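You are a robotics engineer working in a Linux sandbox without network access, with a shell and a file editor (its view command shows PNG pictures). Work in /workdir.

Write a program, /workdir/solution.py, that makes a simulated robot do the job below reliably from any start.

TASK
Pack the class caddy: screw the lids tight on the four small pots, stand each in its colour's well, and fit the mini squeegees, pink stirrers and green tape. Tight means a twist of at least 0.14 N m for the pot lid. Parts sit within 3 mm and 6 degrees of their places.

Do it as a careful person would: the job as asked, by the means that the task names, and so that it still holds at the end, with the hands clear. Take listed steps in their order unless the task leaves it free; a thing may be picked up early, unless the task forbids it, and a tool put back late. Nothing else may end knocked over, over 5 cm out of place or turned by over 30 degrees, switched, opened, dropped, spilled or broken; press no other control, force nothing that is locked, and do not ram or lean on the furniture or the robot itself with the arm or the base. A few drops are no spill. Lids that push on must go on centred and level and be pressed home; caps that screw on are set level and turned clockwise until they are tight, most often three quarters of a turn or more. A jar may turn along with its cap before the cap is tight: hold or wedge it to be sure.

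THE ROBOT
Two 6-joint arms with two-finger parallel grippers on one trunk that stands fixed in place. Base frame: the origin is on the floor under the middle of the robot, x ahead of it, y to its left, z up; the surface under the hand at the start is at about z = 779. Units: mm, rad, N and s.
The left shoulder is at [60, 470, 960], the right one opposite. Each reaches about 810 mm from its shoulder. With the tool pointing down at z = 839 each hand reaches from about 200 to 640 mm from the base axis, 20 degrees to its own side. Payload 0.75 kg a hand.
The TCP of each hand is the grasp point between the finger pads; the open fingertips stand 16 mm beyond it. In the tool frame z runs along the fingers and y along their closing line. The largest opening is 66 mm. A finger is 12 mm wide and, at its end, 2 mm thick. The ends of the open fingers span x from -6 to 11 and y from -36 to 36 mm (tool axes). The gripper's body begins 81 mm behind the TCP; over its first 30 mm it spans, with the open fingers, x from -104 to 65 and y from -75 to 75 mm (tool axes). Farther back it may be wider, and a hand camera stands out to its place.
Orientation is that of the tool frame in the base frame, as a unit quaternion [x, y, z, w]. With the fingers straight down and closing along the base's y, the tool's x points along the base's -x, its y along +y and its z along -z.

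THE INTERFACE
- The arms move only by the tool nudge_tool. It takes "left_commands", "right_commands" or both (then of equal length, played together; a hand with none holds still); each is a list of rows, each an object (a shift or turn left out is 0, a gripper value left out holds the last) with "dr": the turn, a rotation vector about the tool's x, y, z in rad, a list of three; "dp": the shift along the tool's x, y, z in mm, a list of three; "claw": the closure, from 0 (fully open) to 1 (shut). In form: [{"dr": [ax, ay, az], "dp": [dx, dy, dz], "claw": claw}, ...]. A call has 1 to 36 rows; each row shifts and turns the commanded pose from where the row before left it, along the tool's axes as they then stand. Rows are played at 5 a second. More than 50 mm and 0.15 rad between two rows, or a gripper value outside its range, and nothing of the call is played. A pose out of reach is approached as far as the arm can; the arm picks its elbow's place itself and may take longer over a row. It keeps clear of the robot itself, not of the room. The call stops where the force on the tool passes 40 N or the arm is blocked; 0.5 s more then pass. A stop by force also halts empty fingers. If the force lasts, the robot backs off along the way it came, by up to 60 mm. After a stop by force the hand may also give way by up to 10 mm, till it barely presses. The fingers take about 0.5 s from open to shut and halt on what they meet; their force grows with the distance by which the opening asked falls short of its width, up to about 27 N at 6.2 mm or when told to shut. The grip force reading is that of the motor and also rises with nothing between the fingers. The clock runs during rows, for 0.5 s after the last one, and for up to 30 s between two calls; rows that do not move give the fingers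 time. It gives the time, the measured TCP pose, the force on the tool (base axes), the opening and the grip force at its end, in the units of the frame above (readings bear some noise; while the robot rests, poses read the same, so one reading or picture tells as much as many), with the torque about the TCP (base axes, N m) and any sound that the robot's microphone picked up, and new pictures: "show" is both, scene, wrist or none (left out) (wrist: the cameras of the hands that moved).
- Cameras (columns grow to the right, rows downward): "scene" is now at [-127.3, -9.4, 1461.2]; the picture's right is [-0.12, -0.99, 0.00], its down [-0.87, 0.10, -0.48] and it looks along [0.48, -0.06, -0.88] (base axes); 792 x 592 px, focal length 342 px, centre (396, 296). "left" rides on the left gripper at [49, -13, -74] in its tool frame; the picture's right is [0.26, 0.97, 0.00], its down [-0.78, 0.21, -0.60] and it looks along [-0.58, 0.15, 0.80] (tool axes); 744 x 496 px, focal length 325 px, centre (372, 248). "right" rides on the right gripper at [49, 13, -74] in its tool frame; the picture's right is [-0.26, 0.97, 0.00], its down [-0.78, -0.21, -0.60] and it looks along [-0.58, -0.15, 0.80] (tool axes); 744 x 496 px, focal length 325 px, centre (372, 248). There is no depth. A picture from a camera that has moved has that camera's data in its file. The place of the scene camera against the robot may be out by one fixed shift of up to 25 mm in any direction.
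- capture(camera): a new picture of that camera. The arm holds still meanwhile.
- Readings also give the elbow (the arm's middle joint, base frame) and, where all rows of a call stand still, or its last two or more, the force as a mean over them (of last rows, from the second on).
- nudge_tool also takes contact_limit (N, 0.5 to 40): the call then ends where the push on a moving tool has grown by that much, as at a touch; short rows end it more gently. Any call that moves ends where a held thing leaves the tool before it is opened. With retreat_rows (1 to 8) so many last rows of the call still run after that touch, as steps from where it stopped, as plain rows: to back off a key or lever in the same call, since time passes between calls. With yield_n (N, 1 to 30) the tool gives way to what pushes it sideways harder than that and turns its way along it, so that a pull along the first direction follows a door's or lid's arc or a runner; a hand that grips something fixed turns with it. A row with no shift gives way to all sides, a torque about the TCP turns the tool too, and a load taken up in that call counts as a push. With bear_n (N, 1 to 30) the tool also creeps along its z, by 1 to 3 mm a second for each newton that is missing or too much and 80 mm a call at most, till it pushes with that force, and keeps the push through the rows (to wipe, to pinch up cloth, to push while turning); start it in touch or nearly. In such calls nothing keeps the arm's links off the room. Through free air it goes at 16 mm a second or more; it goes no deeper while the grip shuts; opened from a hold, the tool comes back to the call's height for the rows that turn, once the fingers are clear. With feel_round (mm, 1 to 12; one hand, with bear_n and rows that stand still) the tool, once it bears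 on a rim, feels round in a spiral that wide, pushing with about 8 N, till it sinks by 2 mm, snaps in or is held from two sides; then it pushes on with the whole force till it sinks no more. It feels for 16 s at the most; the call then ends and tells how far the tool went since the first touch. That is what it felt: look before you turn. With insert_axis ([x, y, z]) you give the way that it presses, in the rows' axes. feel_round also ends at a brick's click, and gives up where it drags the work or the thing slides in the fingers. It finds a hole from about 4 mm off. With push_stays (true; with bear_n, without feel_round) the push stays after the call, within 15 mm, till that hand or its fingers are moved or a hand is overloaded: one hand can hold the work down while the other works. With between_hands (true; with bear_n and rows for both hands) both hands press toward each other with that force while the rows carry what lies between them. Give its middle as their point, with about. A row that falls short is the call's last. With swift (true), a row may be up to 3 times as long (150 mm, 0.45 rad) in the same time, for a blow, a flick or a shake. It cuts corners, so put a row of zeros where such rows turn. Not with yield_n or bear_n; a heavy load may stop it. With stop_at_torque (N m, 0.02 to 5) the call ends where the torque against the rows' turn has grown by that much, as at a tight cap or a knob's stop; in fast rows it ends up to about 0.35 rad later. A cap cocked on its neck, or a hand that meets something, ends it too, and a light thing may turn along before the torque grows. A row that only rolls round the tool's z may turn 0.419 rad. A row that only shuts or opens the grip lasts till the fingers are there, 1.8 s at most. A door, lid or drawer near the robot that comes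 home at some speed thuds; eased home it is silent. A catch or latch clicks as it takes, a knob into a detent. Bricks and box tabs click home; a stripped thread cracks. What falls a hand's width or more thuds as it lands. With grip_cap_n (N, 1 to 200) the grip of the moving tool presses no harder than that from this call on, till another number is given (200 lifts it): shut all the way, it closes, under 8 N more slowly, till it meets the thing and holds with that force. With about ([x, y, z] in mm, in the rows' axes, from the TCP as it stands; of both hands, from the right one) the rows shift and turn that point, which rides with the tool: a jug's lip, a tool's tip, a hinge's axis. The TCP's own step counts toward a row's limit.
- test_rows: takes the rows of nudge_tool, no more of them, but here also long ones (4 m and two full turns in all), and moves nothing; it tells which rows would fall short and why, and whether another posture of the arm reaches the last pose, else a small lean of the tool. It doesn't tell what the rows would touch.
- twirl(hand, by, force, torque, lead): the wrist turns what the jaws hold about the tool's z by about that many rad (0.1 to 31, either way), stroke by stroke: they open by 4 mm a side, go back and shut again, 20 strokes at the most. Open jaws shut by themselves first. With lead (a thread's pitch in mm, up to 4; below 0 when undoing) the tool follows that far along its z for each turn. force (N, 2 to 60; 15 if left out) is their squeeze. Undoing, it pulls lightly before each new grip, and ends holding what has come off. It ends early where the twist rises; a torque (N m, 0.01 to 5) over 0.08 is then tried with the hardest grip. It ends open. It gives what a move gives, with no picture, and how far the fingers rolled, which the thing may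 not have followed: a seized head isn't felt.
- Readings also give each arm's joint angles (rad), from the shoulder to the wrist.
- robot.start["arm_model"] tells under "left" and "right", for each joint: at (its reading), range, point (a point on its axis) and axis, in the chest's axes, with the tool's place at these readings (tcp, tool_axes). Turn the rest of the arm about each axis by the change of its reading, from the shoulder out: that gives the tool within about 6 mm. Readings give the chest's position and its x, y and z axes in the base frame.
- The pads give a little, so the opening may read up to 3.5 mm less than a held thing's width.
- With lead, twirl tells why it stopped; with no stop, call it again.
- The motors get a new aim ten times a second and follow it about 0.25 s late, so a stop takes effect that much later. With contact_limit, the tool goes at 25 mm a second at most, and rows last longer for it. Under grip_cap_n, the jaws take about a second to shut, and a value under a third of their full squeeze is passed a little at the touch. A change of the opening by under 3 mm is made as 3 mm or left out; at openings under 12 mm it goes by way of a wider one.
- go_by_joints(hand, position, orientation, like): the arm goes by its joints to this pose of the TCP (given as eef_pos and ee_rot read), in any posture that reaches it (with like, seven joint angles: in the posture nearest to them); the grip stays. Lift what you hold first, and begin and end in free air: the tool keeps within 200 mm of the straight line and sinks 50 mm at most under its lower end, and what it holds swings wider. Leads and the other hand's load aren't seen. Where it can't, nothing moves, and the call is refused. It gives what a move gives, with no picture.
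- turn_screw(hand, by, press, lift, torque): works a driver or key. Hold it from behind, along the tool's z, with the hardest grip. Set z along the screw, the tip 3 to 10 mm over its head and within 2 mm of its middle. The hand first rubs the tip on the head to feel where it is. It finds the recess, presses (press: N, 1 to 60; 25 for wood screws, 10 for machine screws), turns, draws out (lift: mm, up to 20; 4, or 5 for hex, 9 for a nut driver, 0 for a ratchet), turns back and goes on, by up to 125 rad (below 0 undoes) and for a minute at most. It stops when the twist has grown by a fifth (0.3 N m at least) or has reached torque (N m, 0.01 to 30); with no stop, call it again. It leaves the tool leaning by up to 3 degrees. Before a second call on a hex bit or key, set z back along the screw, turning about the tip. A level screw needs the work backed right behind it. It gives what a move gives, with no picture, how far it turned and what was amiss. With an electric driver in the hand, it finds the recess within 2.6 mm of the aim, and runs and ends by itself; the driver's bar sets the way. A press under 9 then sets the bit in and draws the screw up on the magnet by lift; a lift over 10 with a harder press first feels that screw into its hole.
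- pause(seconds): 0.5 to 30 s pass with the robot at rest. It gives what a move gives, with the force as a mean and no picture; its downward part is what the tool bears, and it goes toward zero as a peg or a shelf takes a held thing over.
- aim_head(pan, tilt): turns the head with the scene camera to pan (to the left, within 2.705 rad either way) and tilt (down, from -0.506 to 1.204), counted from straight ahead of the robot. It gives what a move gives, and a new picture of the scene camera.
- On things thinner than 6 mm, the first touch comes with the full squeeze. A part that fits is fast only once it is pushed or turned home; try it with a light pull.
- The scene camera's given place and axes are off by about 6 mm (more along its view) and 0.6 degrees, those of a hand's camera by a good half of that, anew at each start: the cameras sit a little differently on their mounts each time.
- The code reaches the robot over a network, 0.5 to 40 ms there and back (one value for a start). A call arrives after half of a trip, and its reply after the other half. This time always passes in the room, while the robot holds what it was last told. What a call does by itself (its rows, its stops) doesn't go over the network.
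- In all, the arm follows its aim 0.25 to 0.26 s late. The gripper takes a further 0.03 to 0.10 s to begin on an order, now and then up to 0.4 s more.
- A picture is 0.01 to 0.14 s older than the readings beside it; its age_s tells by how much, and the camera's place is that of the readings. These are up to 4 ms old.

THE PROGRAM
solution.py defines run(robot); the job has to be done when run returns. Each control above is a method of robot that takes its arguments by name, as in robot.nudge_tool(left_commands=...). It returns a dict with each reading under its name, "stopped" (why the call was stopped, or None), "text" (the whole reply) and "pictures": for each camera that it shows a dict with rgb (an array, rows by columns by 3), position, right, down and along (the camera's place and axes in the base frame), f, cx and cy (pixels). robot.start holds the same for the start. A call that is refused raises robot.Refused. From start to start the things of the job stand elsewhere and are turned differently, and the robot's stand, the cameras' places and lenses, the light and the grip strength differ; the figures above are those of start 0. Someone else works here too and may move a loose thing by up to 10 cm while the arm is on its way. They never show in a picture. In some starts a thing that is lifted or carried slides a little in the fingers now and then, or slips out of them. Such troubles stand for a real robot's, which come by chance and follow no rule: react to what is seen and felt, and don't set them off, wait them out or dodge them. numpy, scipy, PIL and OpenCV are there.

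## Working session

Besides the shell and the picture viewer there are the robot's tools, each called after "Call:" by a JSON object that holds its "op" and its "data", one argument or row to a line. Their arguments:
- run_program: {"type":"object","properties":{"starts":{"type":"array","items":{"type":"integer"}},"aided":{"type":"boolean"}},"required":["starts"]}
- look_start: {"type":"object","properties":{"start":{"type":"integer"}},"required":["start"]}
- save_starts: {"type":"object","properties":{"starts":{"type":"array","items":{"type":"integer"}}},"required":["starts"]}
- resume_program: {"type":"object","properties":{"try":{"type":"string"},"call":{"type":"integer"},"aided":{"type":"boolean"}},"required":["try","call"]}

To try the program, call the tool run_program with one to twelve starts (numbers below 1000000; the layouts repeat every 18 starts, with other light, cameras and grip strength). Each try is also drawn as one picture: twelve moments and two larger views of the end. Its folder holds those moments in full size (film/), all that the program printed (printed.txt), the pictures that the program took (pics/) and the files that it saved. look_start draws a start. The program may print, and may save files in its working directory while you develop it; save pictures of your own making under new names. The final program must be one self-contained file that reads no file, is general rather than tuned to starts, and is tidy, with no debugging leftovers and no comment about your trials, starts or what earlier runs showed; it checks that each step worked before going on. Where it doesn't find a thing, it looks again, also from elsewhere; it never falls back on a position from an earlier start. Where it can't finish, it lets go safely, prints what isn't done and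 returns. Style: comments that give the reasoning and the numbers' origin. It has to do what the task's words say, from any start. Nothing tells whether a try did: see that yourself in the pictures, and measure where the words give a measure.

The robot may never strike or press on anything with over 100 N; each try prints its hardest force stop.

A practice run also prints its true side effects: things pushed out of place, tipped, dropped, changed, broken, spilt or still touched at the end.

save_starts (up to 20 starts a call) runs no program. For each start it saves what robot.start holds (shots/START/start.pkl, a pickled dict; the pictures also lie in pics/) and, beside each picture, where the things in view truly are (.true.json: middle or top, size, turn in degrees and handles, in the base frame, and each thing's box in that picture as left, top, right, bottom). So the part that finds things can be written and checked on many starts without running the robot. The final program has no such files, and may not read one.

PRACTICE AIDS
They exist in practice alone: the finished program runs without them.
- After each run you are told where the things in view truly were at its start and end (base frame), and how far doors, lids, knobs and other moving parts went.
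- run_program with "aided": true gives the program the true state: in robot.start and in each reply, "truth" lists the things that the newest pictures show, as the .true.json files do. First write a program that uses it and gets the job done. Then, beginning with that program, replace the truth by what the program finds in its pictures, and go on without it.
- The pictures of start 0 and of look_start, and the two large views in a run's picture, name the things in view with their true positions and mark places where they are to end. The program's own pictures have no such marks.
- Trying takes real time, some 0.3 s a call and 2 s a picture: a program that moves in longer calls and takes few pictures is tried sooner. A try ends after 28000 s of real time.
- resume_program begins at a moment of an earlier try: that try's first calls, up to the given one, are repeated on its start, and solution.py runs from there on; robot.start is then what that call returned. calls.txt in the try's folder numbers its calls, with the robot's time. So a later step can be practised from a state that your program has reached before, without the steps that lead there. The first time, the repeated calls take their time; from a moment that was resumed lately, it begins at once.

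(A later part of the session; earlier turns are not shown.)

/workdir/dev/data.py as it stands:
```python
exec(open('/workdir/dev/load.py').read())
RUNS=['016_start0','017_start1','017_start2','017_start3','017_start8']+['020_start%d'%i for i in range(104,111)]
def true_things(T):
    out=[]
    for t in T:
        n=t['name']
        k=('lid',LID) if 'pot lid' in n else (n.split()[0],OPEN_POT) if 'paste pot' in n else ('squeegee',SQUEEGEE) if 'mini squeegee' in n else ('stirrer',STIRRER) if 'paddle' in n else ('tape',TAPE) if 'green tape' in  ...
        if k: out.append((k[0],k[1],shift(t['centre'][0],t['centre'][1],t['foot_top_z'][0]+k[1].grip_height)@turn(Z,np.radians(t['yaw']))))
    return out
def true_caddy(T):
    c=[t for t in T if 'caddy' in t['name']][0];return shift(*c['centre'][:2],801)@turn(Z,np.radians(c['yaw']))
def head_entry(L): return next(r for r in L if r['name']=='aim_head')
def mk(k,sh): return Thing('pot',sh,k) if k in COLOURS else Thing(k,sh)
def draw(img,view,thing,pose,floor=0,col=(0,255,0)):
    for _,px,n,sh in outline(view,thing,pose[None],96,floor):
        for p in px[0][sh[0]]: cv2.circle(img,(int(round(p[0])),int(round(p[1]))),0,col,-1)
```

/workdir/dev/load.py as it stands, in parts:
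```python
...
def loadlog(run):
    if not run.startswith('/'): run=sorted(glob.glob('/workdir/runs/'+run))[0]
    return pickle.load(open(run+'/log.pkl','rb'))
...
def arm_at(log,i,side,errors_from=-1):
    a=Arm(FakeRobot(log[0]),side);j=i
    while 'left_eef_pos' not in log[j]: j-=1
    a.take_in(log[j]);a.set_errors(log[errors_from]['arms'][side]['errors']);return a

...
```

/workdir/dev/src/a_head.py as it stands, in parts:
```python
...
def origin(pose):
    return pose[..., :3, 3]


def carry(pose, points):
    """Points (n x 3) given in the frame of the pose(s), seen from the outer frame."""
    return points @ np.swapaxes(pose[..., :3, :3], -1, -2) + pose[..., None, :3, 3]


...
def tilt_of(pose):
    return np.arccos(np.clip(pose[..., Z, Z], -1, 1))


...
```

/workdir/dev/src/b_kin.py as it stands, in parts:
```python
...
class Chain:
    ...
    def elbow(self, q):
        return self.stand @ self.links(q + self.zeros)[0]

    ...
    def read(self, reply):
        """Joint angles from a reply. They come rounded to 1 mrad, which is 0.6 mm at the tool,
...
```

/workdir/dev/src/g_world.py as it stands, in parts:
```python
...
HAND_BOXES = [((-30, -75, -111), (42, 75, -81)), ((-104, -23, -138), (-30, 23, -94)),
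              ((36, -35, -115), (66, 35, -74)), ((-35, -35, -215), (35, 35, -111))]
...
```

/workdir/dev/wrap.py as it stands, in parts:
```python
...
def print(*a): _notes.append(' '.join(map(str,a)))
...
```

```bash
cd /workdir; for s in 1 2 3 4; do echo == $s; grep -nE 'STAGE|handover|handed|hollow|SETBACK|shut |Not done|: the |: no |: there' runs/056_start$s/notes.txt | cut -c1-220; done
```

```text
== 1
4:[64 138] shut the red pot for packing
5:[72 153] STAGE
6:[72 153]   handover [452.48 159.47 904.  ] [-0.3   0.81  1.61 -1.47  1.58  0.8 ] lean -0.52
7:[86 178]   handed [ 3.69 -0.11  4.5 ] lean -0.51
8:[94 191] STAGED [180, 0, 0, 0]
9:[106 215]   hollow 0.40
10:[106 215]   handover [350.37 161.31 904.15] [-0.4   0.55  2.25 -1.81  1.46  1.21] lean -0.52
11:[119 242]   handed [ 2.11 -0.25  6.33] lean -0.52
12:[138 274]   hollow 1.02
17:[182 338] shut the yellow pot for packing
18:[211 375] STAGE
19:[211 375]   handover [453.91 159.78 904.  ] [-0.29  0.81  1.6  -1.47  1.58  0.8 ] lean -0.52
20:[224 399]   handed [ 0.54 -0.2   4.01] lean -0.54
21:[232 413] STAGED [0, 180, 0, 0]
22:[247 436]   hollow 0.18
23:[247 436]   handover [455.07 161.29 904.05] [-0.29  0.81  1.6  -1.46  1.58  0.8 ] lean -0.52
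24:[260 462]   handed [ 2.5  -0.15  4.9 ] lean -0.53
25:[280 494]   hollow 0.91
27:[288 502]   hollow 0.89
32:[336 572] shut the white pot for packing
33:[368 614] STAGE
34:[368 614]   handover [453.28 160.12 904.  ] [-0.29  0.81  1.6  -1.47  1.58  0.8 ] lean -0.52
35:[380 640]   handed [ 2.81 -0.17  5.5 ] lean -0.53
36:[388 653] STAGED [0, 0, 180, 0]
37:[423 705]   hollow 0.27
38:[423 705]   handover [402.49 160.84 904.01] [-0.35  0.62  2.06 -1.75  1.44  1.09] lean -0.52
39:[436 732]   handed [ 2.54 -0.21  6.28] lean -0.51
40:[480 796]   hollow 0.97
45:[524 862] shut the blue pot for packing
46:shut the blue pot for packing: the fingers met something on their way to the lid
47:[534 875] SETBACK ['set_lid', 'bring', 'pick', 'seize']
48:[541 881] shut the blue pot for packing
49:shut the blue pot for packing: the fingers met something on their way to the lid
50:[551 893] SETBACK ['set_lid', 'set_lid', 'bring', 'pick', 'seize']
51:[558 899] shut the blue pot for packing
52:shut the blue pot for packing: the fingers met something on their way to the lid
53:[568 911] SETBACK ['set_lid', 'set_lid', 'bring', 'pick', 'seize']
54:[575 917] shut the blue pot for packing
55:shut the blue pot for packing: the fingers met something on their way to the lid
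56:[585 928] SETBACK ['set_lid', 'set_lid', 'bring', 'pick', 'seize']
57:[592 934] shut the blue pot for packing
58:shut the blue pot for packing: the fingers met something on their way to the lid
59:[602 946] SETBACK ['set_lid', 'set_lid', 'bring', 'pick', 'seize']
60:[609 952] shut the blue pot for packing
61:shut the blue pot for packing: the fingers met something on their way to the lid
62:[619 964] SETBACK ['set_lid', 'set_lid', 'bring', 'pick', 'seize']
63:[626 970] shut the blue pot for packing
64:shut the blue pot for packing: the fingers met something on their way to the lid
65:[636 982] SETBACK ['set_lid', 'set_lid', 'bring', 'pick', 'seize']
66:[643 988] shut the blue pot for packing
67:shut the blue pot for packing: the fingers met something on their way to the lid
68:[653 1000] SETBACK ['set_lid', 'set_lid', 'bring', 'pick', 'seize']
69:[660 1006] shut the blue pot for packing
70:shut the blue pot for packing: the fingers met something on their way to the lid
71:[670 1018] SETBACK ['set_lid', 'set_lid', 'bring', 'pick', 'seize']
72:[677 1024] shut the blue pot for packing
73:shut the blue pot for packing: the fingers met something on their way to the lid
74:[687 1035] SETBACK ['set_lid', 'set_lid', 'bring', 'pick', 'seize']
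75:Not done: shut the blue pot for packing
== 2
4:[81 132] shut the red pot for packing
5:[90 147] STAGE
6:[90 147]   handover [348.73 210.42 904.  ] [-0.19  0.53  2.31 -1.81  1.52 -1.9 ] lean 0.52
7:[102 175]   handed [0.55 0.05 4.76] lean 0.51
8:[110 190] STAGED [180, 0, 0, 0]
9:[124 214]   hollow 0.53
10:[124 214]   handover [451.51 112.04 903.95] [-0.37  0.72  1.78 -1.93  1.35  0.94] lean -0.52
11:[137 242]   handed [1.58 0.02 6.13] lean -0.53
12:[158 282]   hollow 0.94
17:[203 349] shut the yellow pot for packing
18:[212 362] STAGE
19:[212 362]   handover [350.16 211.25 904.  ] [-0.19  0.53  2.3  -1.81  1.52  1.24] lean 0.52
20:[224 386]   handed [ 1.22 -0.03  5.62] lean 0.51
21:[233 402] STAGED [0, 180, 0, 0]
22:[245 424]   hollow 0.16
23:[245 424]   handover [348.88 210.92 903.98] [-0.19  0.53  2.31 -1.81  1.52 -1.9 ] lean 0.52
24:[258 450]   handed [0.28 0.16 2.87] lean 0.50
25:[280 486]   hollow 0.94
27:[288 493]   hollow 0.95
32:[331 561] shut the white pot for packing
33:shut the white pot for packing: the lid is not where it was seen
34:[336 570] SETBACK ['set_lid', 'bring', 'pick', 'seize', 'sight']
35:[343 576] shut the white pot for packing
36:[378 631]   hollow 0.89
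41:[418 696] shut the blue pot for packing
42:[443 731] STAGE
43:[443 731]   handover [452.44   9.94 904.  ] [-0.53  0.95  1.27 -1.8   1.35  0.65] lean -0.52
44:[455 757]   handed [3.09 0.08 4.07] lean -0.52
45:[463 771] STAGED [0, 0, 0, 180]
46:[476 798]   hollow 0.17
47:[476 798]   handover [453.71 160.98 904.09] [-0.24  0.81  1.6  -1.62  1.58 -2.33] lean -0.52
48:[488 822]   handed [2.41 0.11 4.89] lean -0.53
49:[509 865]   hollow 0.90
== 3
4:[68 119] shut the red pot for packing
5:[79 136] STAGE
6:[79 136]   handover [503.15 112.16 904.  ] [-0.31  0.95  1.27 -1.66  1.49 -2.53] lean -0.52
7:[93 168]   handed [0.63 0.26 3.32] lean -0.55
8:[101 183] STAGED [180, 0, 0, 0]
9:[114 211]   hollow 0.43
10:[114 211]   handover [502.25 110.65 903.93] [-0.31  0.95  1.28 -1.66  1.49 -2.53] lean -0.52
11:[127 237]   handed [1.34 0.25 5.45] lean -0.54
12:[150 278]   hollow 1.05
17:[191 341] shut the yellow pot for packing
18:[237 394] STAGE
19:[237 394]   handover [502.02 112.   904.  ] [-0.31  0.95  1.28 -1.66  1.49 -2.52] lean -0.52
20:[252 426]   handed [1.04 0.15 5.57] lean -0.54
21:[261 439] STAGED [0, 180, 0, 0]
22:[292 481]   hollow 0.41
23:[292 481]   handover [502.8  109.56 904.01] [-0.31  0.95  1.27 -1.66  1.49  0.61] lean -0.52
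24:[306 508]   handed [0.09 0.38 4.78] lean -0.55
25:[346 562]   hollow 0.97
30:[392 630] shut the white pot for packing
31:[420 666] STAGE
32:[420 666]   handover [501.77 111.62 904.  ] [-0.31  0.95  1.28 -1.66  1.49 -2.52] lean -0.52
33:[432 693]   handed [1.95 0.17 6.56] lean -0.54
34:[441 707] STAGED [0, 0, 180, 0]
35:[472 748]   hollow 0.24
36:[472 748]   handover [502.57 111.95 904.13] [-0.31  0.95  1.28 -1.66  1.49 -2.53] lean -0.52
37:[484 772]   handed [-0.38  0.21  4.76] lean -0.54
38:[526 829]   hollow 0.90
43:[571 894] shut the blue pot for packing
44:[597 928] STAGE
45:[597 928]   handover [ 400.77 -161.61  904.  ] [ 0.28  0.6   2.07  1.9   1.43 -1.18] lean -0.52
46:[610 953]   handed [ 2.9  -0.06  5.49] lean -0.53
47:[618 965] STAGED [0, 0, 0, 180]
48:[653 1018]   hollow 0.27
49:[653 1018]   handover [ 400.78 -160.5   903.82] [ 0.29  0.61  2.07  1.9   1.43 -1.18] lean -0.52
50:[666 1045]   handed [ 2.61 -0.03  6.53] lean -0.52
51:[711 1109]   hollow 1.20
56:shut the blue pot for packing: the left arm has no free way
57:[749 1164] SETBACK ['tighten', 'withdraw', 'park', 'travel']
== 4
4:[62 110] shut the red pot for packing
5:shut the red pot for packing: the fingers met something on their way to the lid
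6:[71 124] SETBACK ['set_lid', 'bring', 'pick', 'seize']
7:[78 130] shut the red pot for packing
8:[92 154]   hollow 1.39
13:[137 224] shut the yellow pot for packing
14:[166 259] STAGE
15:[166 259]   handover [502.33 111.77 904.  ] [-0.33  0.95  1.28 -1.58  1.5  -2.39] lean -0.52
16:[182 292]   handed [0.86 0.1  4.73] lean -0.53
17:[189 306] STAGED [180, 0, 0, 0]
18:[202 328]   hollow 0.15
19:[202 328]   handover [502.2  112.18 903.89] [-0.33  0.95  1.28 -1.58  1.5  -2.39] lean -0.52
20:[215 353]   handed [3.74 0.08 6.42] lean -0.53
21:[234 387]   hollow 0.91
26:[276 452] shut the white pot for packing
27:[302 485] STAGE
28:[302 485]   handover [502.71 110.18 904.  ] [-0.34  0.95  1.27 -1.58  1.5  -2.39] lean -0.52
29:[315 516]   handed [2.57 0.02 6.3 ] lean -0.53
30:[326 532] STAGED [0, 0, 180, 0]
31:[338 555]   hollow 0.17
32:[338 555]   handover [399.9  159.64 904.04] [-0.33  0.6   2.08 -1.83  1.41  1.23] lean -0.52
33:[352 584]   handed [ 1.   -0.05  4.37] lean -0.53
34:[373 621]   hollow 0.95
39:[419 694] shut the blue pot for packing
40:[468 755] STAGE
41:[468 755]   handover [502.75 110.17 904.  ] [-0.34  0.95  1.27 -1.58  1.5  -2.39] lean -0.52
42:[481 786]   handed [1.58 0.11 6.86] lean -0.52
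43:[490 800] STAGED [0, 0, 0, 180]
44:[519 842]   hollow 0.23
45:[519 842]   handover [400.07 160.14 903.92] [-0.32  0.6   2.08 -1.83  1.41 -1.91] lean -0.52
46:[533 870]   handed [3.23 0.09 6.13] lean -0.52
47:[576 930]   hollow 0.94
49:[584 937]   hollow 0.96
```

```bash
cd /workdir; sed -n 45,50p runs/056_start1/notes.txt; python3 dev/trace.py runs/056_start1 862 895 2>&1 | cut -c1-220; ls runs/056_start1/pics | tail -40 | head -20; cat dev/trace.py; cat dev/see.py
```

```text
[524 862] shut the blue pot for packing
shut the blue pot for packing: the fingers met something on their way to the lid
[534 875] SETBACK ['set_lid', 'bring', 'pick', 'seize']
[541 881] shut the blue pot for packing
shut the blue pot for packing: the fingers met something on their way to the lid
[551 893] SETBACK ['set_lid', 'set_lid', 'bring', 'pick', 'seize']
Traceback (most recent call last):
  File "/workdir/dev/trace.py", line 3, in <module>
    L=loadlog(sys.argv[1])
  File "<string>", line 11, in loadlog
IndexError: list index out of range
574_scene.json
574_scene.png
577_right.json
577_right.png
591_scene.json
591_scene.png
594_right.json
594_right.png
608_scene.json
608_scene.png
611_right.json
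611_right.png
625_scene.json
625_scene.png
628_right.json
628_right.png
642_scene.json
642_scene.png
645_right.json
645_right.png
# trace.py run a b : calibrated tool pose, aim lead, force
exec(open('/workdir/dev/load.py').read())
L=loadlog(sys.argv[1])
for i in range(int(sys.argv[2]),int(sys.argv[3])+1):
    r=L[i];sides=[k[:-9] for k in r['args'] if k.endswith('commands')]
    if not sides: print(i,r['name'],'.'.join(r['stack'][-3:]));continue
    s=sides[0];a=arm_at(L,i,s);n=L[min(i+1,len(L)-1)]['arms'][s];aq=r['arms'][s]['aim_q']
    print(i,s[0],'.'.join(r['stack'][-5:-2])[-24:],r['args'][s+'_commands'],origin(a.pose).round(1),'lead',((aq-a.q)*1000).round().astype(int),'F',np.array(r[s+'_force']).round().astype(int),'w',a.width)
# usage: see.py run idx,idx|a-b [scale] [crop]
exec(open('/workdir/dev/data.py').read())
SH={'lid':LID,'tape':TAPE,'squeegee':SQUEEGEE,'stirrer':STIRRER}
def things_of(r):
    out=[]
    for k,c,shut,pose,grasp,seat in r['world']['things']:
        t=Thing(k,SH.get(k) or (SHUT_POT if shut else OPEN_POT),c);t.pose,t.grasp,t.seat=pose,grasp,seat
        if shut: t.tones=[c,'lid']
        out.append(t)
    return out
def see(L,idx,sc=1,crop=None,cols=4):
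    T=[]
    for i in idx:
        r=L[i];nxt=next((x for x in L[i+1:] if 'world' in x),r)
        if 'scene' in r['pictures']:
            img=pic(r,'scene')['rgb'][150:400,200:600];img=cv2.resize(img,(744,465),interpolation=cv2.INTER_CUBIC)
        else:
            a,v=view_at(L,i);img=v.rgb.copy()
            for t in things_of(nxt):
                if t.grasp is not None:
                    if abs(a.width-t.shape.width)<5: draw(img,v,t,a.pose@t.grasp)
                elif t.pose is not None and carry(inverse(v.camera)@t.pose,np.zeros((1,3)))[0,2]>40: draw(img,v,t,t.pose,t.floor(),(0,255,255))
            if nxt['world']['caddy'] is not None:
                px=v.project(MARKS,nxt['world']['caddy'])
                for p in px[v.shows(px)]: cv2.circle(img,(int(round(p[0])),int(round(p[1]))),0,(255,0,255),-1)
            if crop: img=img[crop[1]:crop[3],crop[0]:crop[2]].copy()
        cv2.putText(img,'%d %s'%(i,'.'.join(r['stack'][-3:-1])),(3,14),0,0.5,(255,255,255));T.append(img)
    montage(T,cols,sc=sc)
if __name__=='__main__':
    L=loadlog(sys.argv[1]);idx=[]
    for s in sys.argv[2].split(','):
        a,b=(s.split('-')*2)[:2];idx+=[i for i in range(int(a),min(int(b)+1,len(L))) if L[i]['pictures']]
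    sc=float(sys.argv[3]) if len(sys.argv)>3 else 0.6
    crop=eval(sys.argv[4]) if len(sys.argv)>4 else None
    w=(crop[2]-crop[0] if crop else 744)*sc
    see(L,idx,sc,crop,max(1,min(len(idx),int(1850//w))))
```

```bash
cd /workdir; cat dev/src/c_arm.py dev/src/g_world.py
```

```text
# ---------------------------------------------------------------------------------------------
# Driving an arm
# ---------------------------------------------------------------------------------------------

OPEN = 66.0
ROW_SHIFT, ROW_TURN, ROW_ROLL, CALL_ROWS = 45.0, 0.14, 0.4, 36  # just inside nudge_tool's limits
GENTLE = 0.35  # the share of these limits at which a hand moves close to things
# A joint sags under weight and stops short by friction, so its aim must lead it (rad). Both are
# measured in free air: upright (first row), and what is added for each rad of the shoulder's lean.
SAG = np.array([[0, -12.7, -7.5, 0, 0, 0], [0, -14.2, 0, 0, 0, 0]]) / 1000
FRICTION = np.array([[2.4, 10.7, 8.5, 3.2, 4, 2.4], [0, 7.5, 0, 0, 0, 0]]) / 1000
# The hand's own weight makes the swivel and the wrist sag too, by this much when it has its full lever.
HAND_SAG = np.array([0, 0, 0, 7, 4, 0]) / 1000
STIFFNESS = np.array([150, 230, 230, 60, 100, 10])  # N m per rad of lead, from the torque readings


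class Arm(Chain):
    """Moves in joint space, since that is where friction and the arm's errors are simple."""

    def __init__(self, robot, side):
        super().__init__(side, robot.start)
        self.robot = robot
        self.load = None  # the thing in the fingers
        self.take_in(robot.start)
        self.aim_from_here()

    def take_in(self, reply):
        self.reply = reply
        self.q = self.read(reply)
        self.width = reply[self.side + "_width"]

    @property
    def pose(self):
        return self.tool(self.q)

    def lead(self, q, way):
        """For joints that are falling (way -1), at rest (0) or rising (1)."""
        levers = self.believed(q)[Z, :3] @ self.jacobian(q)[:3] / HAND
        return np.dot([1, q[SHOULDER]], SAG + way * FRICTION) + HAND_SAG * levers

    def aim_from_here(self):
        self.aim, self.aim_q = tool_reading(self.reply, self.side), self.q.copy()

    def agree_on_aim(self):
        """Rows count from the robot's own aim, which it never tells. go_by_joints sets it outright."""
        aim_q = self.q + self.lead(self.q, 0)
        aim = self.believed(aim_q)
        self.take_in(self.robot.go_by_joints(hand=self.side, position=origin(aim).tolist(),
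                                             orientation=Rotation.from_matrix(aim[:3, :3]).as_quat().tolist(),
                                             like=self.reply[self.side + "_joint angles"]))
        self.aim, self.aim_q = aim, aim_q

    def play(self, rows):
        for first in range(0, len(rows), CALL_ROWS):
            self.take_in(self.robot.nudge_tool(**{self.side + "_commands": rows[first:first + CALL_ROWS]}))
            if self.reply["stopped"] or "out of reach" in self.reply["text"]:
                self.aim_from_here()  # near enough to back off by
                raise Setback(self.reply["stopped"] or f"the {self.side} hand fell short of its aim")

    def send(self, aims, pace=1.0):
        """Lead the motors' aim through these joint angles."""
        rows = []
        for aim_q in aims:
            only_roll = np.abs(aim_q - self.aim_q)[:ROLL].max() < 1e-9
            limits = pace * np.array([ROW_SHIFT, ROW_ROLL if only_roll else ROW_TURN])
            for count in itertools.count(1):
                poses = self.believed(np.linspace(self.aim_q, aim_q, count + 1))
                if np.all(length(step_between(poses[:-1], poses[1:]).reshape(-1, 2, 3)) <= limits):
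                    break
            for pose in poses[1:]:
                # The robot rounds each row; doing so here keeps both counts of the aim the same.
                step = step_between(self.aim, pose)
                rows.append({"dp": step[:3].round(1).tolist(), "dr": step[3:].round(4).tolist()})
                self.aim = self.aim @ step_pose(rows[-1]["dp"] + rows[-1]["dr"])
            self.aim_q = aim_q
        self.play(rows + [{}] * (len(rows) > 2))  # after a longer move the arm needs a row to come to rest

    def follow(self, path, pace=1.0):
        """Take the joints along a path, each aim leading its joint in the way that it is going."""
        at, lead, aims = self.q, self.aim_q - self.q, []
        for q in path:
            moves = np.abs(q - at) > 0.0007  # half a motor's count
            at, lead = np.where(moves, q, at), np.where(moves, self.lead(q, np.sign(q - at)), lead)
            aims.append(at + lead)
        self.send(aims, pace)

    def slide(self, pose):
        """Move the tool along a straight line. It ends about a mm astray, differently each time."""
        start = self.pose
        step = step_between(start, pose)
        count = int(max(length(step[:3]) / ROW_SHIFT, length(step[3:]) / ROW_TURN) / GENTLE) + 1
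        path = self.solve(np.array([start @ step_pose(step * (i + 1) / count) for i in range(count)]))
        if not reached(path).all():
            raise Setback(f"the {self.side} arm does not reach there")
        self.follow(path)

    def settle(self, pose, within, tries=4):
        """Slide to a pose, and again while the tool is farther from it than this (in x, y and z)."""
        for _ in range(tries):
            self.slide(pose)
            if length((origin(self.pose) - origin(pose)) / within) < 1:
                break

    def relax(self):
        """Stop pressing, so that the arm does not jump when it lets go of something."""
        self.send([self.q + self.lead(self.q, 0)])

    def holds(self, shape):
        return abs(self.width - shape.width + 1.2) < 3  # the pads give by about 1.2 mm

    def grip(self, width):
        self.play([{"claw": float(np.clip(1 - width / OPEN, 0, 1))}, {}])


# ---------------------------------------------------------------------------------------------
# What stands where, and ways through it
# ---------------------------------------------------------------------------------------------

# The hand behind the fingers, in the tool frame (the task's figures, split up as the pictures
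# show it): the fingers' rail, the cameras on either side of it, the motor and the wrist.
HAND_BOXES = [((-30, -75, -111), (42, 75, -81)), ((-104, -23, -138), (-30, 23, -94)),
              ((36, -35, -115), (66, 35, -74)), ((-35, -35, -215), (35, 35, -111))]
FINGERTIP = 16.0
FURNITURE = [Box(np.eye(4), (-500, -1500, 0), (1500, 1500, TABLE)),
             Box(np.eye(4), (-500, -1500, 0), (165, 1500, 836))]  # the robot's own platform
# The robot bars its hands from here, going by where it believes them to be (found with test_rows).
BARRED = Box(np.eye(4), (-500, -1500, 0), (180, 1500, 836))
HEADROOM = Box(np.eye(4), (0, -1500, 0), (1500, 1500, TABLE + 115))  # stirrers stand 90 mm high
PARKED = np.array([0.2, -0.15, 1.7, 0.0, 1.6, 0.0])  # high and aside, out of the head camera's sight
PASSING_GAP = 18.0  # a fast arm strays by about a centimetre


def balls_filling(low, high, radius, margin):
    """Balls (x, y, z, radius) on a grid that fill a box."""
    low, high = np.asarray(low, float), np.asarray(high, float)
    radius = min(radius, np.min(high - low) / 2)
    axes = [np.linspace(a + radius, b - radius, int((b - a - 2 * radius) / (1.6 * radius) + 1.9))
            for a, b in zip(low, high)]
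    return np.array([[*centre, radius + margin] for centre in itertools.product(*axes)])


BODY_BALLS = np.vstack([balls_filling(low, high, 35, 6) for low, high in HAND_BOXES])


def hand_balls(width):
    """The hand as balls. The fingers are wedges; their margin grows toward the wrist."""
    balls = [BODY_BALLS]
    for back, side in itertools.product((1.5, 6, 12, 20, 30, 42, 56, 72), (-1, 1)):
        half = 1 + 0.16 * back
        count = 4 if back < 25 else 3
        balls.append([[x, side * (width / 2 + half), FINGERTIP - back, half + 0.07 * back]
                      for x in np.linspace(-6 - 0.1 * back + half, 10.5 + 0.29 * back - half, count)])
        if 25 < back < 60:  # the edge of the inner face flares out farther than the rest
            balls.append([[-0.25 * back, side * (width / 2 + 4), FINGERTIP - back, 7]])
    return np.vstack(balls)


def shape_balls(shape):
    balls = np.vstack([balls_filling(part.min(0), part.max(0), 8, 1) for part in shape.parts])
    if shape.is_round:  # draw the corners in
        out = length(balls[:, :2])
        balls[:, :2] *= np.minimum((shape.width / 2 + 1 - balls[:, 3]) / np.maximum(out, 1), 1)[:, None]
    return balls


def gaps(poses, balls, boxes):
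    """The least gap between the balls and each box (last axis), at each pose of the balls' frame."""
    centres = carry(poses, balls[:, :3])
    return np.stack([np.min(box.distance(centres) - balls[:, 3], -1) for box in boxes], -1)


class Thing:
    def __init__(self, kind, shape, colour=None):
        self.kind, self.shape, self.colour = kind, shape, colour
        self.name = f"{colour} {kind}" if colour else kind
        self.tones = [colour or kind] * len(shape.parts)
        self.pose = None  # None: not found
        self.last_pose = None  # where it was lost
        self.tumbled = False  # it has fallen, and may have come to rest anywhere and anyhow
        self.grasp = None  # while it is held, its pose in the tool frame
        self.tight = False  # of a pot: its lid is on and tight
        self.seats = []  # where it may go, as poses in the caddy's frame
        self.first_slot = self.slot = None  # while it stands in the drying block, its pose in the block's frame
        self.seat = None  # once it is in the caddy, its pose in the caddy's frame
        self.packed = False  # it has been seen to sit right there
        self.false_leads = []  # poses at which it was seen from afar, but not from close by
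        self.reversals = 0  # how often a look has turned it end for end since it was last moved

    def lose(self, pose):
        self.tumbled |= self.grasp is not None or self.seat is not None or len(self.false_leads) > 1
        self.last_pose, self.pose, self.grasp, self.seat, self.packed = pose, None, None, None, False
        self.reversals = 0

    def reshape(self, shape):
        if shape is not self.shape:  # a pot gains or loses its lid
            self.pose = None if self.pose is None else self.pose @ shift(z=shape.grip_height - self.shape.grip_height)
            self.shape, self.tones = shape, [self.colour, "lid" if shape is SHUT_POT else self.colour]

    def clearest(self):
        """What to look for: of a shut pot in or over its well only the lid, as the well has the pot's colour."""
        return Thing("lid", LID) if self.shape is SHUT_POT and (self.seat is not None or self.grasp is not None) else self

    def floor(self):
        """The level below which it is hidden in its holder."""
        if self.seat is not None and self.kind != "tape":
            return CADDY_TOP + 1.5
        return 0.0 if self.slot is None else TABLE + BLOCK_SIZE[Z] + 1.5


class World:
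    def __init__(self, arms):
        self.arms = arms
        self.random = np.random.default_rng(0)
        self.caddy = self.block = None
        self.area = None  # the part of the table that is known to be good for putting things down
        self.pots = [Thing("pot", OPEN_POT, colour) for colour in COLOURS]
        self.lids = [Thing("lid", LID) for _ in COLOURS]
        self.squeegees = [Thing("squeegee", SQUEEGEE) for _ in SLOTS["squeegee"]]
        self.stirrers = [Thing("stirrer", STIRRER) for _ in SLOTS["stirrer"]]
        self.tape = Thing("tape", TAPE)
        self.tape.seats = [shift(*PEG, TAPE.grip_height)]
        for pot in self.pots:
            pot.seats = [shift(*WELLS[pot.colour], SHUT_POT.grip_height - HOLE_DEPTH)]
        for parts in self.squeegees, self.stirrers:
            kind, height = parts[0].kind, parts[0].shape.grip_height
            seats = [shift(*slot, height - HOLE_DEPTH) for slot in SLOTS[kind]]
            for part, slot in zip(parts, BLOCK_SLOTS[kind]):
                part.seats = seats
                part.first_slot = part.slot = shift(*slot, height - BLOCK_DEPTH)

    @property
    def things(self):
        return itertools.chain(self.pots, self.lids, self.squeegees, self.stirrers, [self.tape])

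    def lost_lids(self):
        return [lid for lid in self.lids if lid.pose is None and lid.last_pose is not None]

    def put_lid_on(self, pot, lid):
        self.lids.remove(lid)
        pot.reshape(SHUT_POT)

    def take_lid_off(self, pot):
        lid = Thing("lid", LID)
        self.lids.append(lid)
        pot.reshape(OPEN_POT)
        return lid

    def standing(self, but=()):
        """The things that are known to be on the table or in a holder."""
        return [thing for thing in self.things if thing.pose is not None and thing.grasp is None and thing not in but]

    def set_caddy(self, pose):
        self.caddy = flat(pose, CADDY_TOP)
        for thing in self.things:
            if thing.seat is not None:
                thing.pose = self.caddy @ thing.seat

    def set_block(self, pose):
        self.block = pose
        for thing in self.things:
            if thing.slot is not None:
                thing.pose = pose @ thing.slot

    def holders(self):
        boxes = [Box(pose, size * [-0.5, -0.5, -1], size * [0.5, 0.5, 0])
                 for pose, size in ((self.caddy, CADDY_SIZE), (self.block, BLOCK_SIZE)) if pose is not None]
        return boxes + ([] if self.caddy is None else PEG_SHAPE.boxes(self.caddy @ shift(*PEG, PEG_SHAPE.grip_height)))

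    def obstacles(self, but=()):
        return FURNITURE + self.holders() + [box for thing in self.standing(but) for box in thing.shape.boxes(thing.pose)]

    def room(self, thing, poses):
        """The gap between a thing at these poses and all else on the table."""
        boxes = self.obstacles(but=[thing])[len(FURNITURE):]
        return gaps(poses, shape_balls(thing.shape), boxes).min(-1)

    def on_top(self, spots):
        """Shifts along the table, each raised to the top of the holder that stands there."""
        probes = origin(spots) + [0, 0, TABLE + 1]
        return shift(z=np.max([(box.top - TABLE) * (box.distance(probes) < 0) for box in self.holders()], 0)) @ spots

    def in_holder(self, thing, pose):
        return gaps(pose, shape_balls(thing.shape), self.holders()).min(-1) < -3

    def survey_area(self):
        """There is surely table between the things. Its front edge runs square to the robot."""
        points = np.vstack([carry(thing.pose, circle(22, 0)) for thing in self.standing()] + [carry(self.caddy, MARKS)])
        low, high = points.min(0), points.max(0)
        self.area = Delaunay(np.vstack([points[:, :2], [[low[X] + 10, low[Y] + 10], [low[X] + 10, high[Y] - 10]]]))

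    def over_table(self, points):
        """Whether all these points (last but one axis) lie over that area."""
        return np.all(self.area.find_simplex(points[..., :2]) >= 0, -1)

    def other(self, arm):
        return self.arms[arm is self.arms[0]]

    @staticmethod
    def balls(arm):
        """The hand, with what it holds."""
        if arm.load is None:
            return hand_balls(arm.width)
        load = shape_balls(arm.load.shape)
        return np.vstack([hand_balls(arm.width), np.c_[carry(arm.load.grasp, load[:, :3]), load[:, 3]]])

    @staticmethod
    def arm_boxes(arm, q):
        tool, finger = arm.tool(q), arm.width / 2
        return ([Box(tool, low, high) for low, high in HAND_BOXES]
                + [Box(tool, (-14, -finger - 26, -81), (34, finger + 26, -25)),
                   Box(tool, (-10, -finger - 15, -25), (22, finger + 15, FINGERTIP)),
                   Box(arm.elbow(q), (-40, -40, -40), (40, 40, FOREARM + 40), rounded=True)])

    @staticmethod
    def ways(arm, goal):
        """Ways to some joint angles, the plainest first: straight, over the top, or drawn back toward
        the shoulder. Going straight in joint space keeps the arm within its ranges."""
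        ends = arm.tool(np.array([arm.q, goal]))
        heights, homeward = origin(ends)[:, Z], unit(arm.shoulder[:2] - origin(ends)[:, :2])
        # The lowest comes first, so that a thing that slips out falls least.
        rises = [heights.max() + rise - heights for rise in (0, 15, 30, 50, 75, 105, 140, 180)]
        detours = [shift(z=rise) @ ends for rise in rises]
        for rise in np.zeros(2), rises[0], rises[3]:
            drawn = shift(*130 * homeward.T, rise) @ ends
            detours += [drawn[1:], drawn[:1], drawn]
        between = (arm.solve(detour, pull_in=True) for detour in detours)
        return [np.array([arm.q, goal])] + [np.array([arm.q, *each, goal]) for each in between if reached(each).all()]

    def free_way(self, arm, goal, boxes):
        """The first way that passes all the boxes well, else the one that does best; None if none does."""
        best, best_lack, balls = None, np.inf, self.balls(arm)
        for way in self.ways(arm, goal):
            path = np.vstack([np.linspace(a, b, int(np.abs(b - a).max() / 0.025) + 2) for a, b in zip(way, way[1:])])
            poses = arm.tool(path)
            gap = np.c_[gaps(poses, balls, boxes), gaps(arm.believed(path), hand_balls(arm.width), [BARRED])]
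            run = np.r_[0, np.cumsum(length(np.diff(origin(poses), axis=0)))][:, None]
            # Near its ends the way may be as close to something as the ends themselves are.
            needed = np.minimum(np.minimum(gap[0] + 0.3 * run, gap[-1] + 0.3 * (run[-1] - run)) - 2, PASSING_GAP)
            lack = np.max(needed - gap)
            if lack < best_lack and np.all(gap > np.minimum(needed, 4)):
                best, best_lack = way, lack
            if best_lack <= 0:
                break
        return best

    def travel(self, arm, goal, extra=()):
        """Take an arm to these joint angles, past everything."""
        if not reached(goal):
            raise Setback(f"the {arm.side} arm does not reach there")
        other = self.other(arm)
        boxes = self.obstacles() + self.arm_boxes(other, other.q) + list(extra)
        if other.load is not None:
            boxes += other.load.shape.boxes(other.pose @ other.load.grasp)
        way = self.free_way(arm, goal, boxes)
        if way is None:
            raise Setback(f"the {arm.side} arm has no free way")
        # The arm trails its aim and would cut the corners, so each leg is a move of its own.
        for before, q in zip(way, way[1:]):
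            if np.abs(q - before).max() > 0.001:
                arm.follow([q], pace=0.7 if arm.load else 1.0)

    def viewpoints(self, arm, point, scatter, distances, count=1500):
        """Postures, well above everything, from which a point shows over the fingers. They are
        drawn anew each time, so that a second look does not share the blind spots of the first."""
        draw = partial(self.random.uniform, size=count)
        target = point + scatter * np.stack([draw(-0.4, 0.4), draw(-1, 1), np.zeros(count)], 1)
        heading = np.arctan2(*(target - arm.shoulder)[:, [Y, X]].T) + draw(-1.2, 1.2)
        tool = turn(Z, heading) @ turn(Y, -draw(-0.3, 0.9)) @ DOWN @ turn(Z, draw(-2.8, 2.8))
        sight = unit(np.array([0, -0.4, 1])) * draw(*distances)[:, None]  # the picture's upper middle
        tool[:, :3, 3] = target - carry(tool @ arm.mount, sight[:, None])[:, 0]
        q, other = arm.solve(tool), self.other(arm)
        clear = gaps(tool, hand_balls(OPEN), [HEADROOM] + self.arm_boxes(other, other.q)).min(-1) > 10
        return q[clear & np.all(q > JOINT_MIN + SPARE, 1) & (np.abs(q[:, SWIVEL]) < 1.4) & (q[:, WRIST] > 0.4)]

    def look_down_on(self, poses, arms, distances):
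        """The steepest view that one of these hands can get, with all these poses in the band
        of its picture that lies above the fingers and what they hold."""
        points, ways = origin(np.array(poses)), []
        for arm in arms:
            q = self.viewpoints(arm, points.mean(0), 40, distances, 3000)
            seen = carry(inverse(arm.camera(q)), points)
            rows = seen[..., Y] / seen[..., Z]  # in focal lengths below the picture's middle
            astray = np.maximum(np.abs(rows + 0.52) - (0.19 if arm.load is None else 0.03), 0).max(1)
            ways += zip(apart(arm.camera(q), shift(*points.mean(0))) + 1000 * astray, itertools.repeat(arm), q)
        if not ways:
            raise Setback("no hand can look there")
        _, arm, q = min(ways, key=lambda way: way[0])
        self.park(self.other(arm))
        self.travel(arm, q, [HEADROOM])
        view = hand_view(arm)
        if arm.load is not None:
            view.hide(arm.load.shape.points, arm.pose @ arm.load.grasp)
        return view

    def park(self, arm):
        if not is_parked(arm):
            self.travel(arm, parked(arm))


def parked(arm):
    return PARKED * [-np.sign(arm.shoulder[Y]), 1, 1, 1, 1, 1]


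def is_parked(arm):
    return np.abs(arm.q - parked(arm)).max() < 0.1


def flat(pose, z):
    """A pose laid level at a given height."""
    return shift(*origin(pose)[:2], z) @ turn(Z, yaw_of(pose))
```

```bash
cd /workdir; python3 dev/trace.py 056_start1 862 895 2>&1 | cut -c1-220; python3 dev/see.py 056_start1 862-895 0.8
```

```text
Traceback (most recent call last):
  File "/workdir/dev/trace.py", line 5, in <module>
    r=L[i];sides=[k[:-9] for k in r['args'] if k.endswith('commands')]
      ~^^^
IndexError: list index out of rangeTraceback (most recent call last):
  File "/workdir/dev/see.py", line 36, in <module>
    see(L,idx,sc,crop,max(1,min(len(idx),int(1850//w))))
    ~~~^^^^^^^^^^^^^^^^^^^^^^^^^^^^^^^^^^^^^^^^^^^^^^^^^
  File "/workdir/dev/see.py", line 28, in see
    montage(T,cols,sc=sc)
    ~~~~~~~^^^^^^^^^^^^^^
  File "<string>", line 6, in montage
ValueError: max() iterable argument is empty
```

```bash
cd /workdir; python3 dev/trace.py 056_start1 524 552 2>&1 | cut -c1-220; python3 dev/see.py 056_start1 524-552 0.8
```

```text
524 l let_go.slide.follow 5 [380.  199.  875.8] lead [  1 -25 -20   0   8   3] F [ 0  0 -8] w 52.4
525 l park.travel.follow 16 [ 366.2  399.  1076.2] lead [  1 -16 -19  -1   2   5] F [ 2 -1 -4] w 52.4
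526 aim_head attempt.update.head_view
527 r bring.pick.seize 2 [ 364.8 -408.5 1072.2] lead [ -1 -22  -1  -3  -3   4] F [ 4  1 -1] w 65.4
528 r seize.travel.follow 8 [ 483.8 -405.2  836.3] lead [ -1 -13   0   2  -6   5] F [-16  -1   2] w 65.4
529 capture pick.seize.hand_view
530 r seize.slide.follow 2 [ 470.6 -402.6  814.8] lead [  1 -45  17  -2 -13   1] F [18  1 -6] w 65.4
531 r settle.slide.follow 2 [ 467.  -401.3  809.9] lead [  7 -21  21   5  -5   3] F [18  0  3] w 65.4
532 r settle.slide.follow 1 [ 467.3 -401.3  809.4] lead [ 7 13 21  5 -2  5] F [ 2 -1 16] w 65.4
533 r settle.slide.follow 1 [ 467.2 -401.2  809.4] lead [ 6 13 21  5 -2  4] F [ 7 -1 17] w 65.4
534 r settle.slide.follow 1 [ 467.3 -401.1  809.3] lead [ 6 13 21  5 -1  4] F [ 6  0 17] w 65.4
535 l run.work.attempt 1 [ 366.5  399.1 1078.4] lead [  0 -13 -16  -1   3   4] F [ 3 -1 -2] w 52.4
536 go_by_joints attempt.back_off.agree_on_aim
537 r run.work.attempt 1 [ 467.  -401.   809.1] lead [ 6 13 20  5 -1  2] F [ 5 -1 18] w 65.4
538 r attempt.back_off.relax 1 [ 467.1 -400.5  809.4] lead [ -1 -24  -7   1   1  -5] F [-5 -1 -2] w 65.4
539 r work.attempt.back_off 2 [ 467.2 -400.3  809.5] lead [ -1 -24  -6  -1   1  -2] F [-4 -1 -2] w 65.4
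540 r back_off.slide.follow 5 [ 493.8 -408.4  848.9] lead [ -2 -11 -11  -2  -1   6] F [-15  -1   0] w 65.4
541 go_by_joints attempt.back_off.agree_on_aim
542 r park.travel.follow 8 [ 367.  -408.2 1072.7] lead [  5 -23   2  -5  -4  -1] F [11  1  5] w 65.4
543 aim_head attempt.update.head_view
544 r bring.pick.seize 2 [ 365.9 -408.1 1072.4] lead [  4 -19  -4  -5   0   0] F [9 2 4] w 65.4
545 r seize.travel.follow 8 [ 484.9 -408.2  836.9] lead [ -2  -1 -25   6  11   4] F [-17  -1   2] w 65.4
546 capture pick.seize.hand_view
547 r seize.slide.follow 2 [ 469.  -402.5  814.4] lead [  1 -32  -5   5   5  -2] F [17  1 -5] w 65.4
548 r settle.slide.follow 2 [ 469.  -402.1  808.2] lead [ 8 14 20  7  8  1] F [18  0 14] w 65.4
549 r settle.slide.follow 2 [ 468.5 -402.4  808.7] lead [ 8 15 19  7 14 10] F [ 8 -1 14] w 65.4
550 r settle.slide.follow 2 [ 468.3 -402.3  808.3] lead [ 9 15 17  6 16 11] F [18  1 12] w 65.4
551 r settle.slide.follow 2 [ 468.  -402.4  808.6] lead [ 8 15 17  7 14 11] F [14  0 14] w 65.4
552 l run.work.attempt 1 [ 366.1  399.5 1079.2] lead [ 1 -9 -6 -3 -3  1] F [ 1  0 -1] w 52.4
```

View /tmp/ov.png

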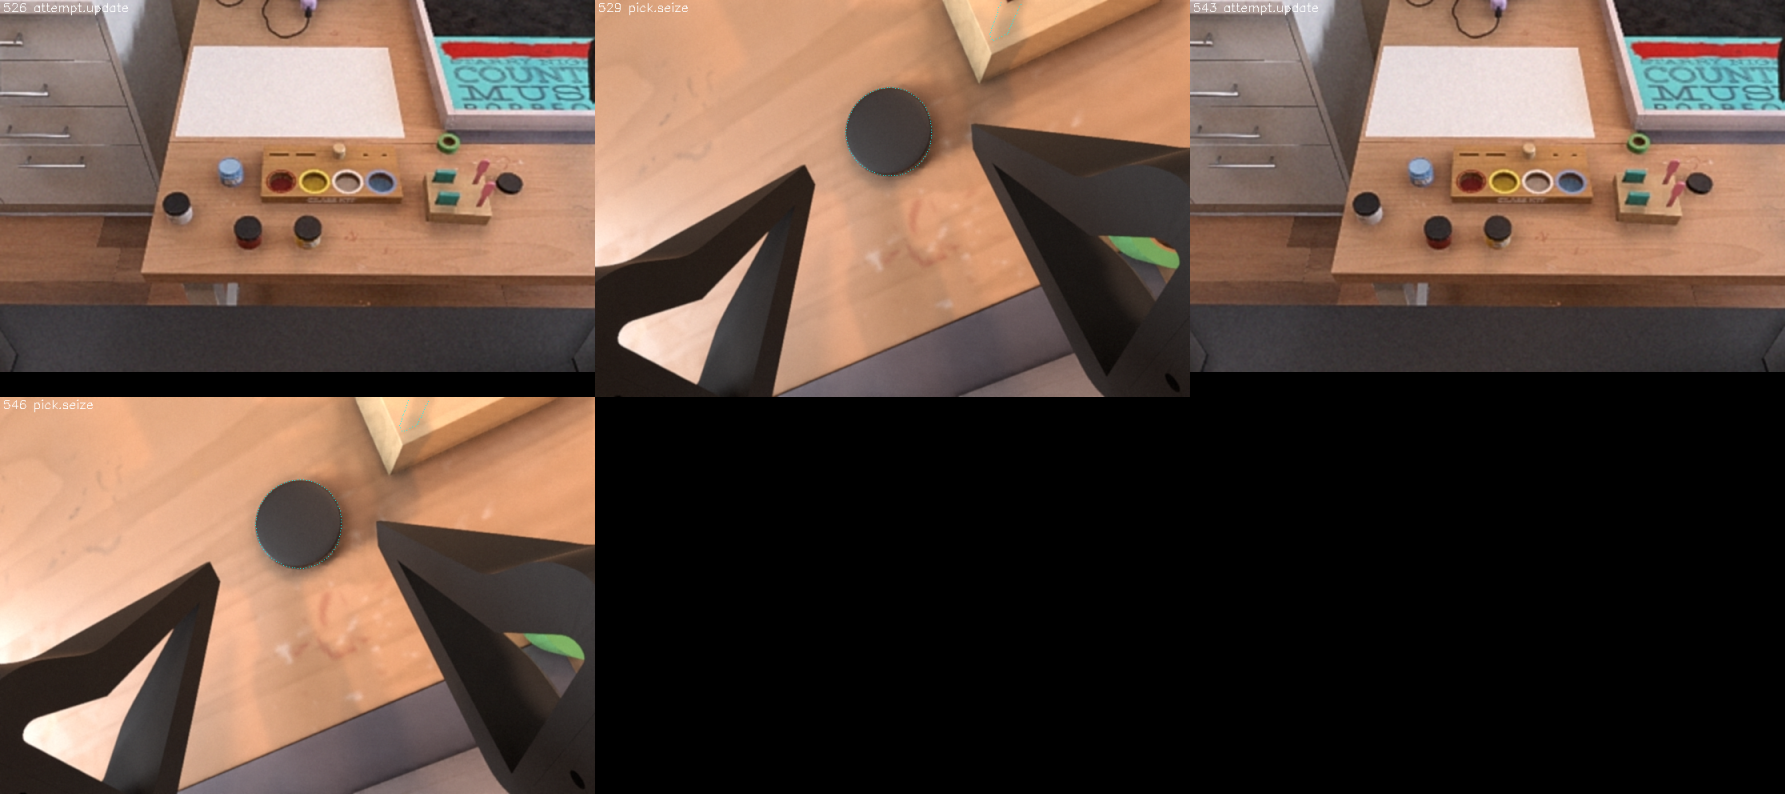

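```bash
cd /workdir; ls runs/056_start1/film; cat > /tmp/t1.py <<'E'
exec(open('/workdir/dev/load.py').read())
L=loadlog('056_start1')
a=arm_at(L,534,'right');np.set_printoptions(precision=1,suppress=True)
print(a.pose, a.q, np.degrees(np.pi-tilt_of(a.pose)))
for lo,hi in HAND_BOXES:
    c=carry(a.pose,np.array(list(itertools.product(*zip(lo,hi))),float));print(c[np.argsort(c[:,2])[:2]])
print(origin(a.elbow(a.q)))
L=loadlog('056_start4')
for i in range(66,73):
    r=L[i];print(i,r['stack'][-4:])
a=arm_at(L,70,'right');print(a.pose,np.degrees(np.pi-tilt_of(a.pose)))
for lo,hi in HAND_BOXES:
    c=carry(a.pose,np.array(list(itertools.product(*zip(lo,hi))),float));print(c[np.argsort(c[:,2])[:2]])
E
python3 /tmp/t1.py; python3 dev/trace.py 056_start4 62 72 2>&1 | cut -c1-220
```

```text
00_0s.png
01_56s.png
02_96s.png
03_142s.png
04_238s.png
05_361s.png
06_504s.png
07_682s.png
08_843s.png
09_920s.png
10_973s.png
11_1043s.png
[[  -0.8    0.3   -0.6  467.3]
 [   0.2    1.     0.2 -401.1]
 [   0.6    0.    -0.8  809.3]
 [   0.     0.     0.     1. ]] [0.1 0.8 1.3 0.2 1.6 0.3] 35.311452767079395
[[ 516.5 -492.7  857. ]
 [ 555.5 -347.9  859.1]]
[[ 595.7 -459.7  825.6]
 [ 607.6 -415.3  826.2]]
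[[ 470.8 -439.5  890. ]
 [ 489.  -371.9  890.9]]
[[ 547.5 -460.   879.2]
 [ 565.7 -392.4  880.1]]
[ 318.4 -453.7 1120.9]
66 ['bring', 'pick', 'seize', 'hand_view']
67 ['slide', 'follow', 'send', 'play']
68 ['slide', 'follow', 'send', 'play']
69 ['slide', 'follow', 'send', 'play']
70 ['slide', 'follow', 'send', 'play']
71 ['slide', 'follow', 'send', 'play']
72 ['work', 'attempt', 'back_off', 'play']
[[  -1.    -0.3   -0.   337.8]
 [  -0.3    1.    -0.  -110.8]
 [   0.    -0.    -1.   796. ]
 [   0.     0.     0.     1. ]] 0.22580706375915113
[[347.4 -30.3 876.7]
 [277.9 -49.  876.8]]
[[ 432.4  -61.3  889.6]
 [ 444.3 -105.7  889.8]]
[[294.  -86.1 870. ]
 [265.1 -93.9 870. ]]
[[362.7 -67.6 906.8]
 [295.1 -85.7 906.9]]
62 aim_head attempt.update.head_view
63 aim_head attempt.update.head_view
64 r bring.pick.seize 2 [ 368.8 -409.5 1074. ] lead [ -4 -27  -2   0   1  -5] F [ 3  1 -2] w 65.9
65 r seize.travel.follow 11 [ 341.6 -106.2  847.1] lead [ 5 -4 -7 -3 -9 11] F [-6 -7  3] w 65.9
66 capture pick.seize.hand_view
67 r seize.slide.follow 4 [ 339.2 -111.2  815.4] lead [ 7 -2 -4 -5 -1 12] F [1 0 5] w 65.9
68 r settle.slide.follow 2 [ 339.  -110.3  798.3] lead [ 6 -2 -1 -5 -4 10] F [1 2 4] w 65.9
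69 r settle.slide.follow 1 [ 339.9 -107.9  799. ] lead [  3  -4 -11  -3  -3   5] F [-6 -8  3] w 65.9
70 r settle.slide.follow 1 [ 337.8 -110.8  796. ] lead [ 3 -7 -2 -3  4  5] F [1 1 2] w 65.9
71 r settle.slide.follow 1 [ 338.3 -109.3  800.7] lead [  2 -26 -19  -2   3   3] F [ 2  1 -7] w 65.9
72 l run.work.attempt 1 [ 365.6  410.4 1073.7] lead [ -7 -15  -1   2  -2  -9] F [1 0 0] w 65.9
```

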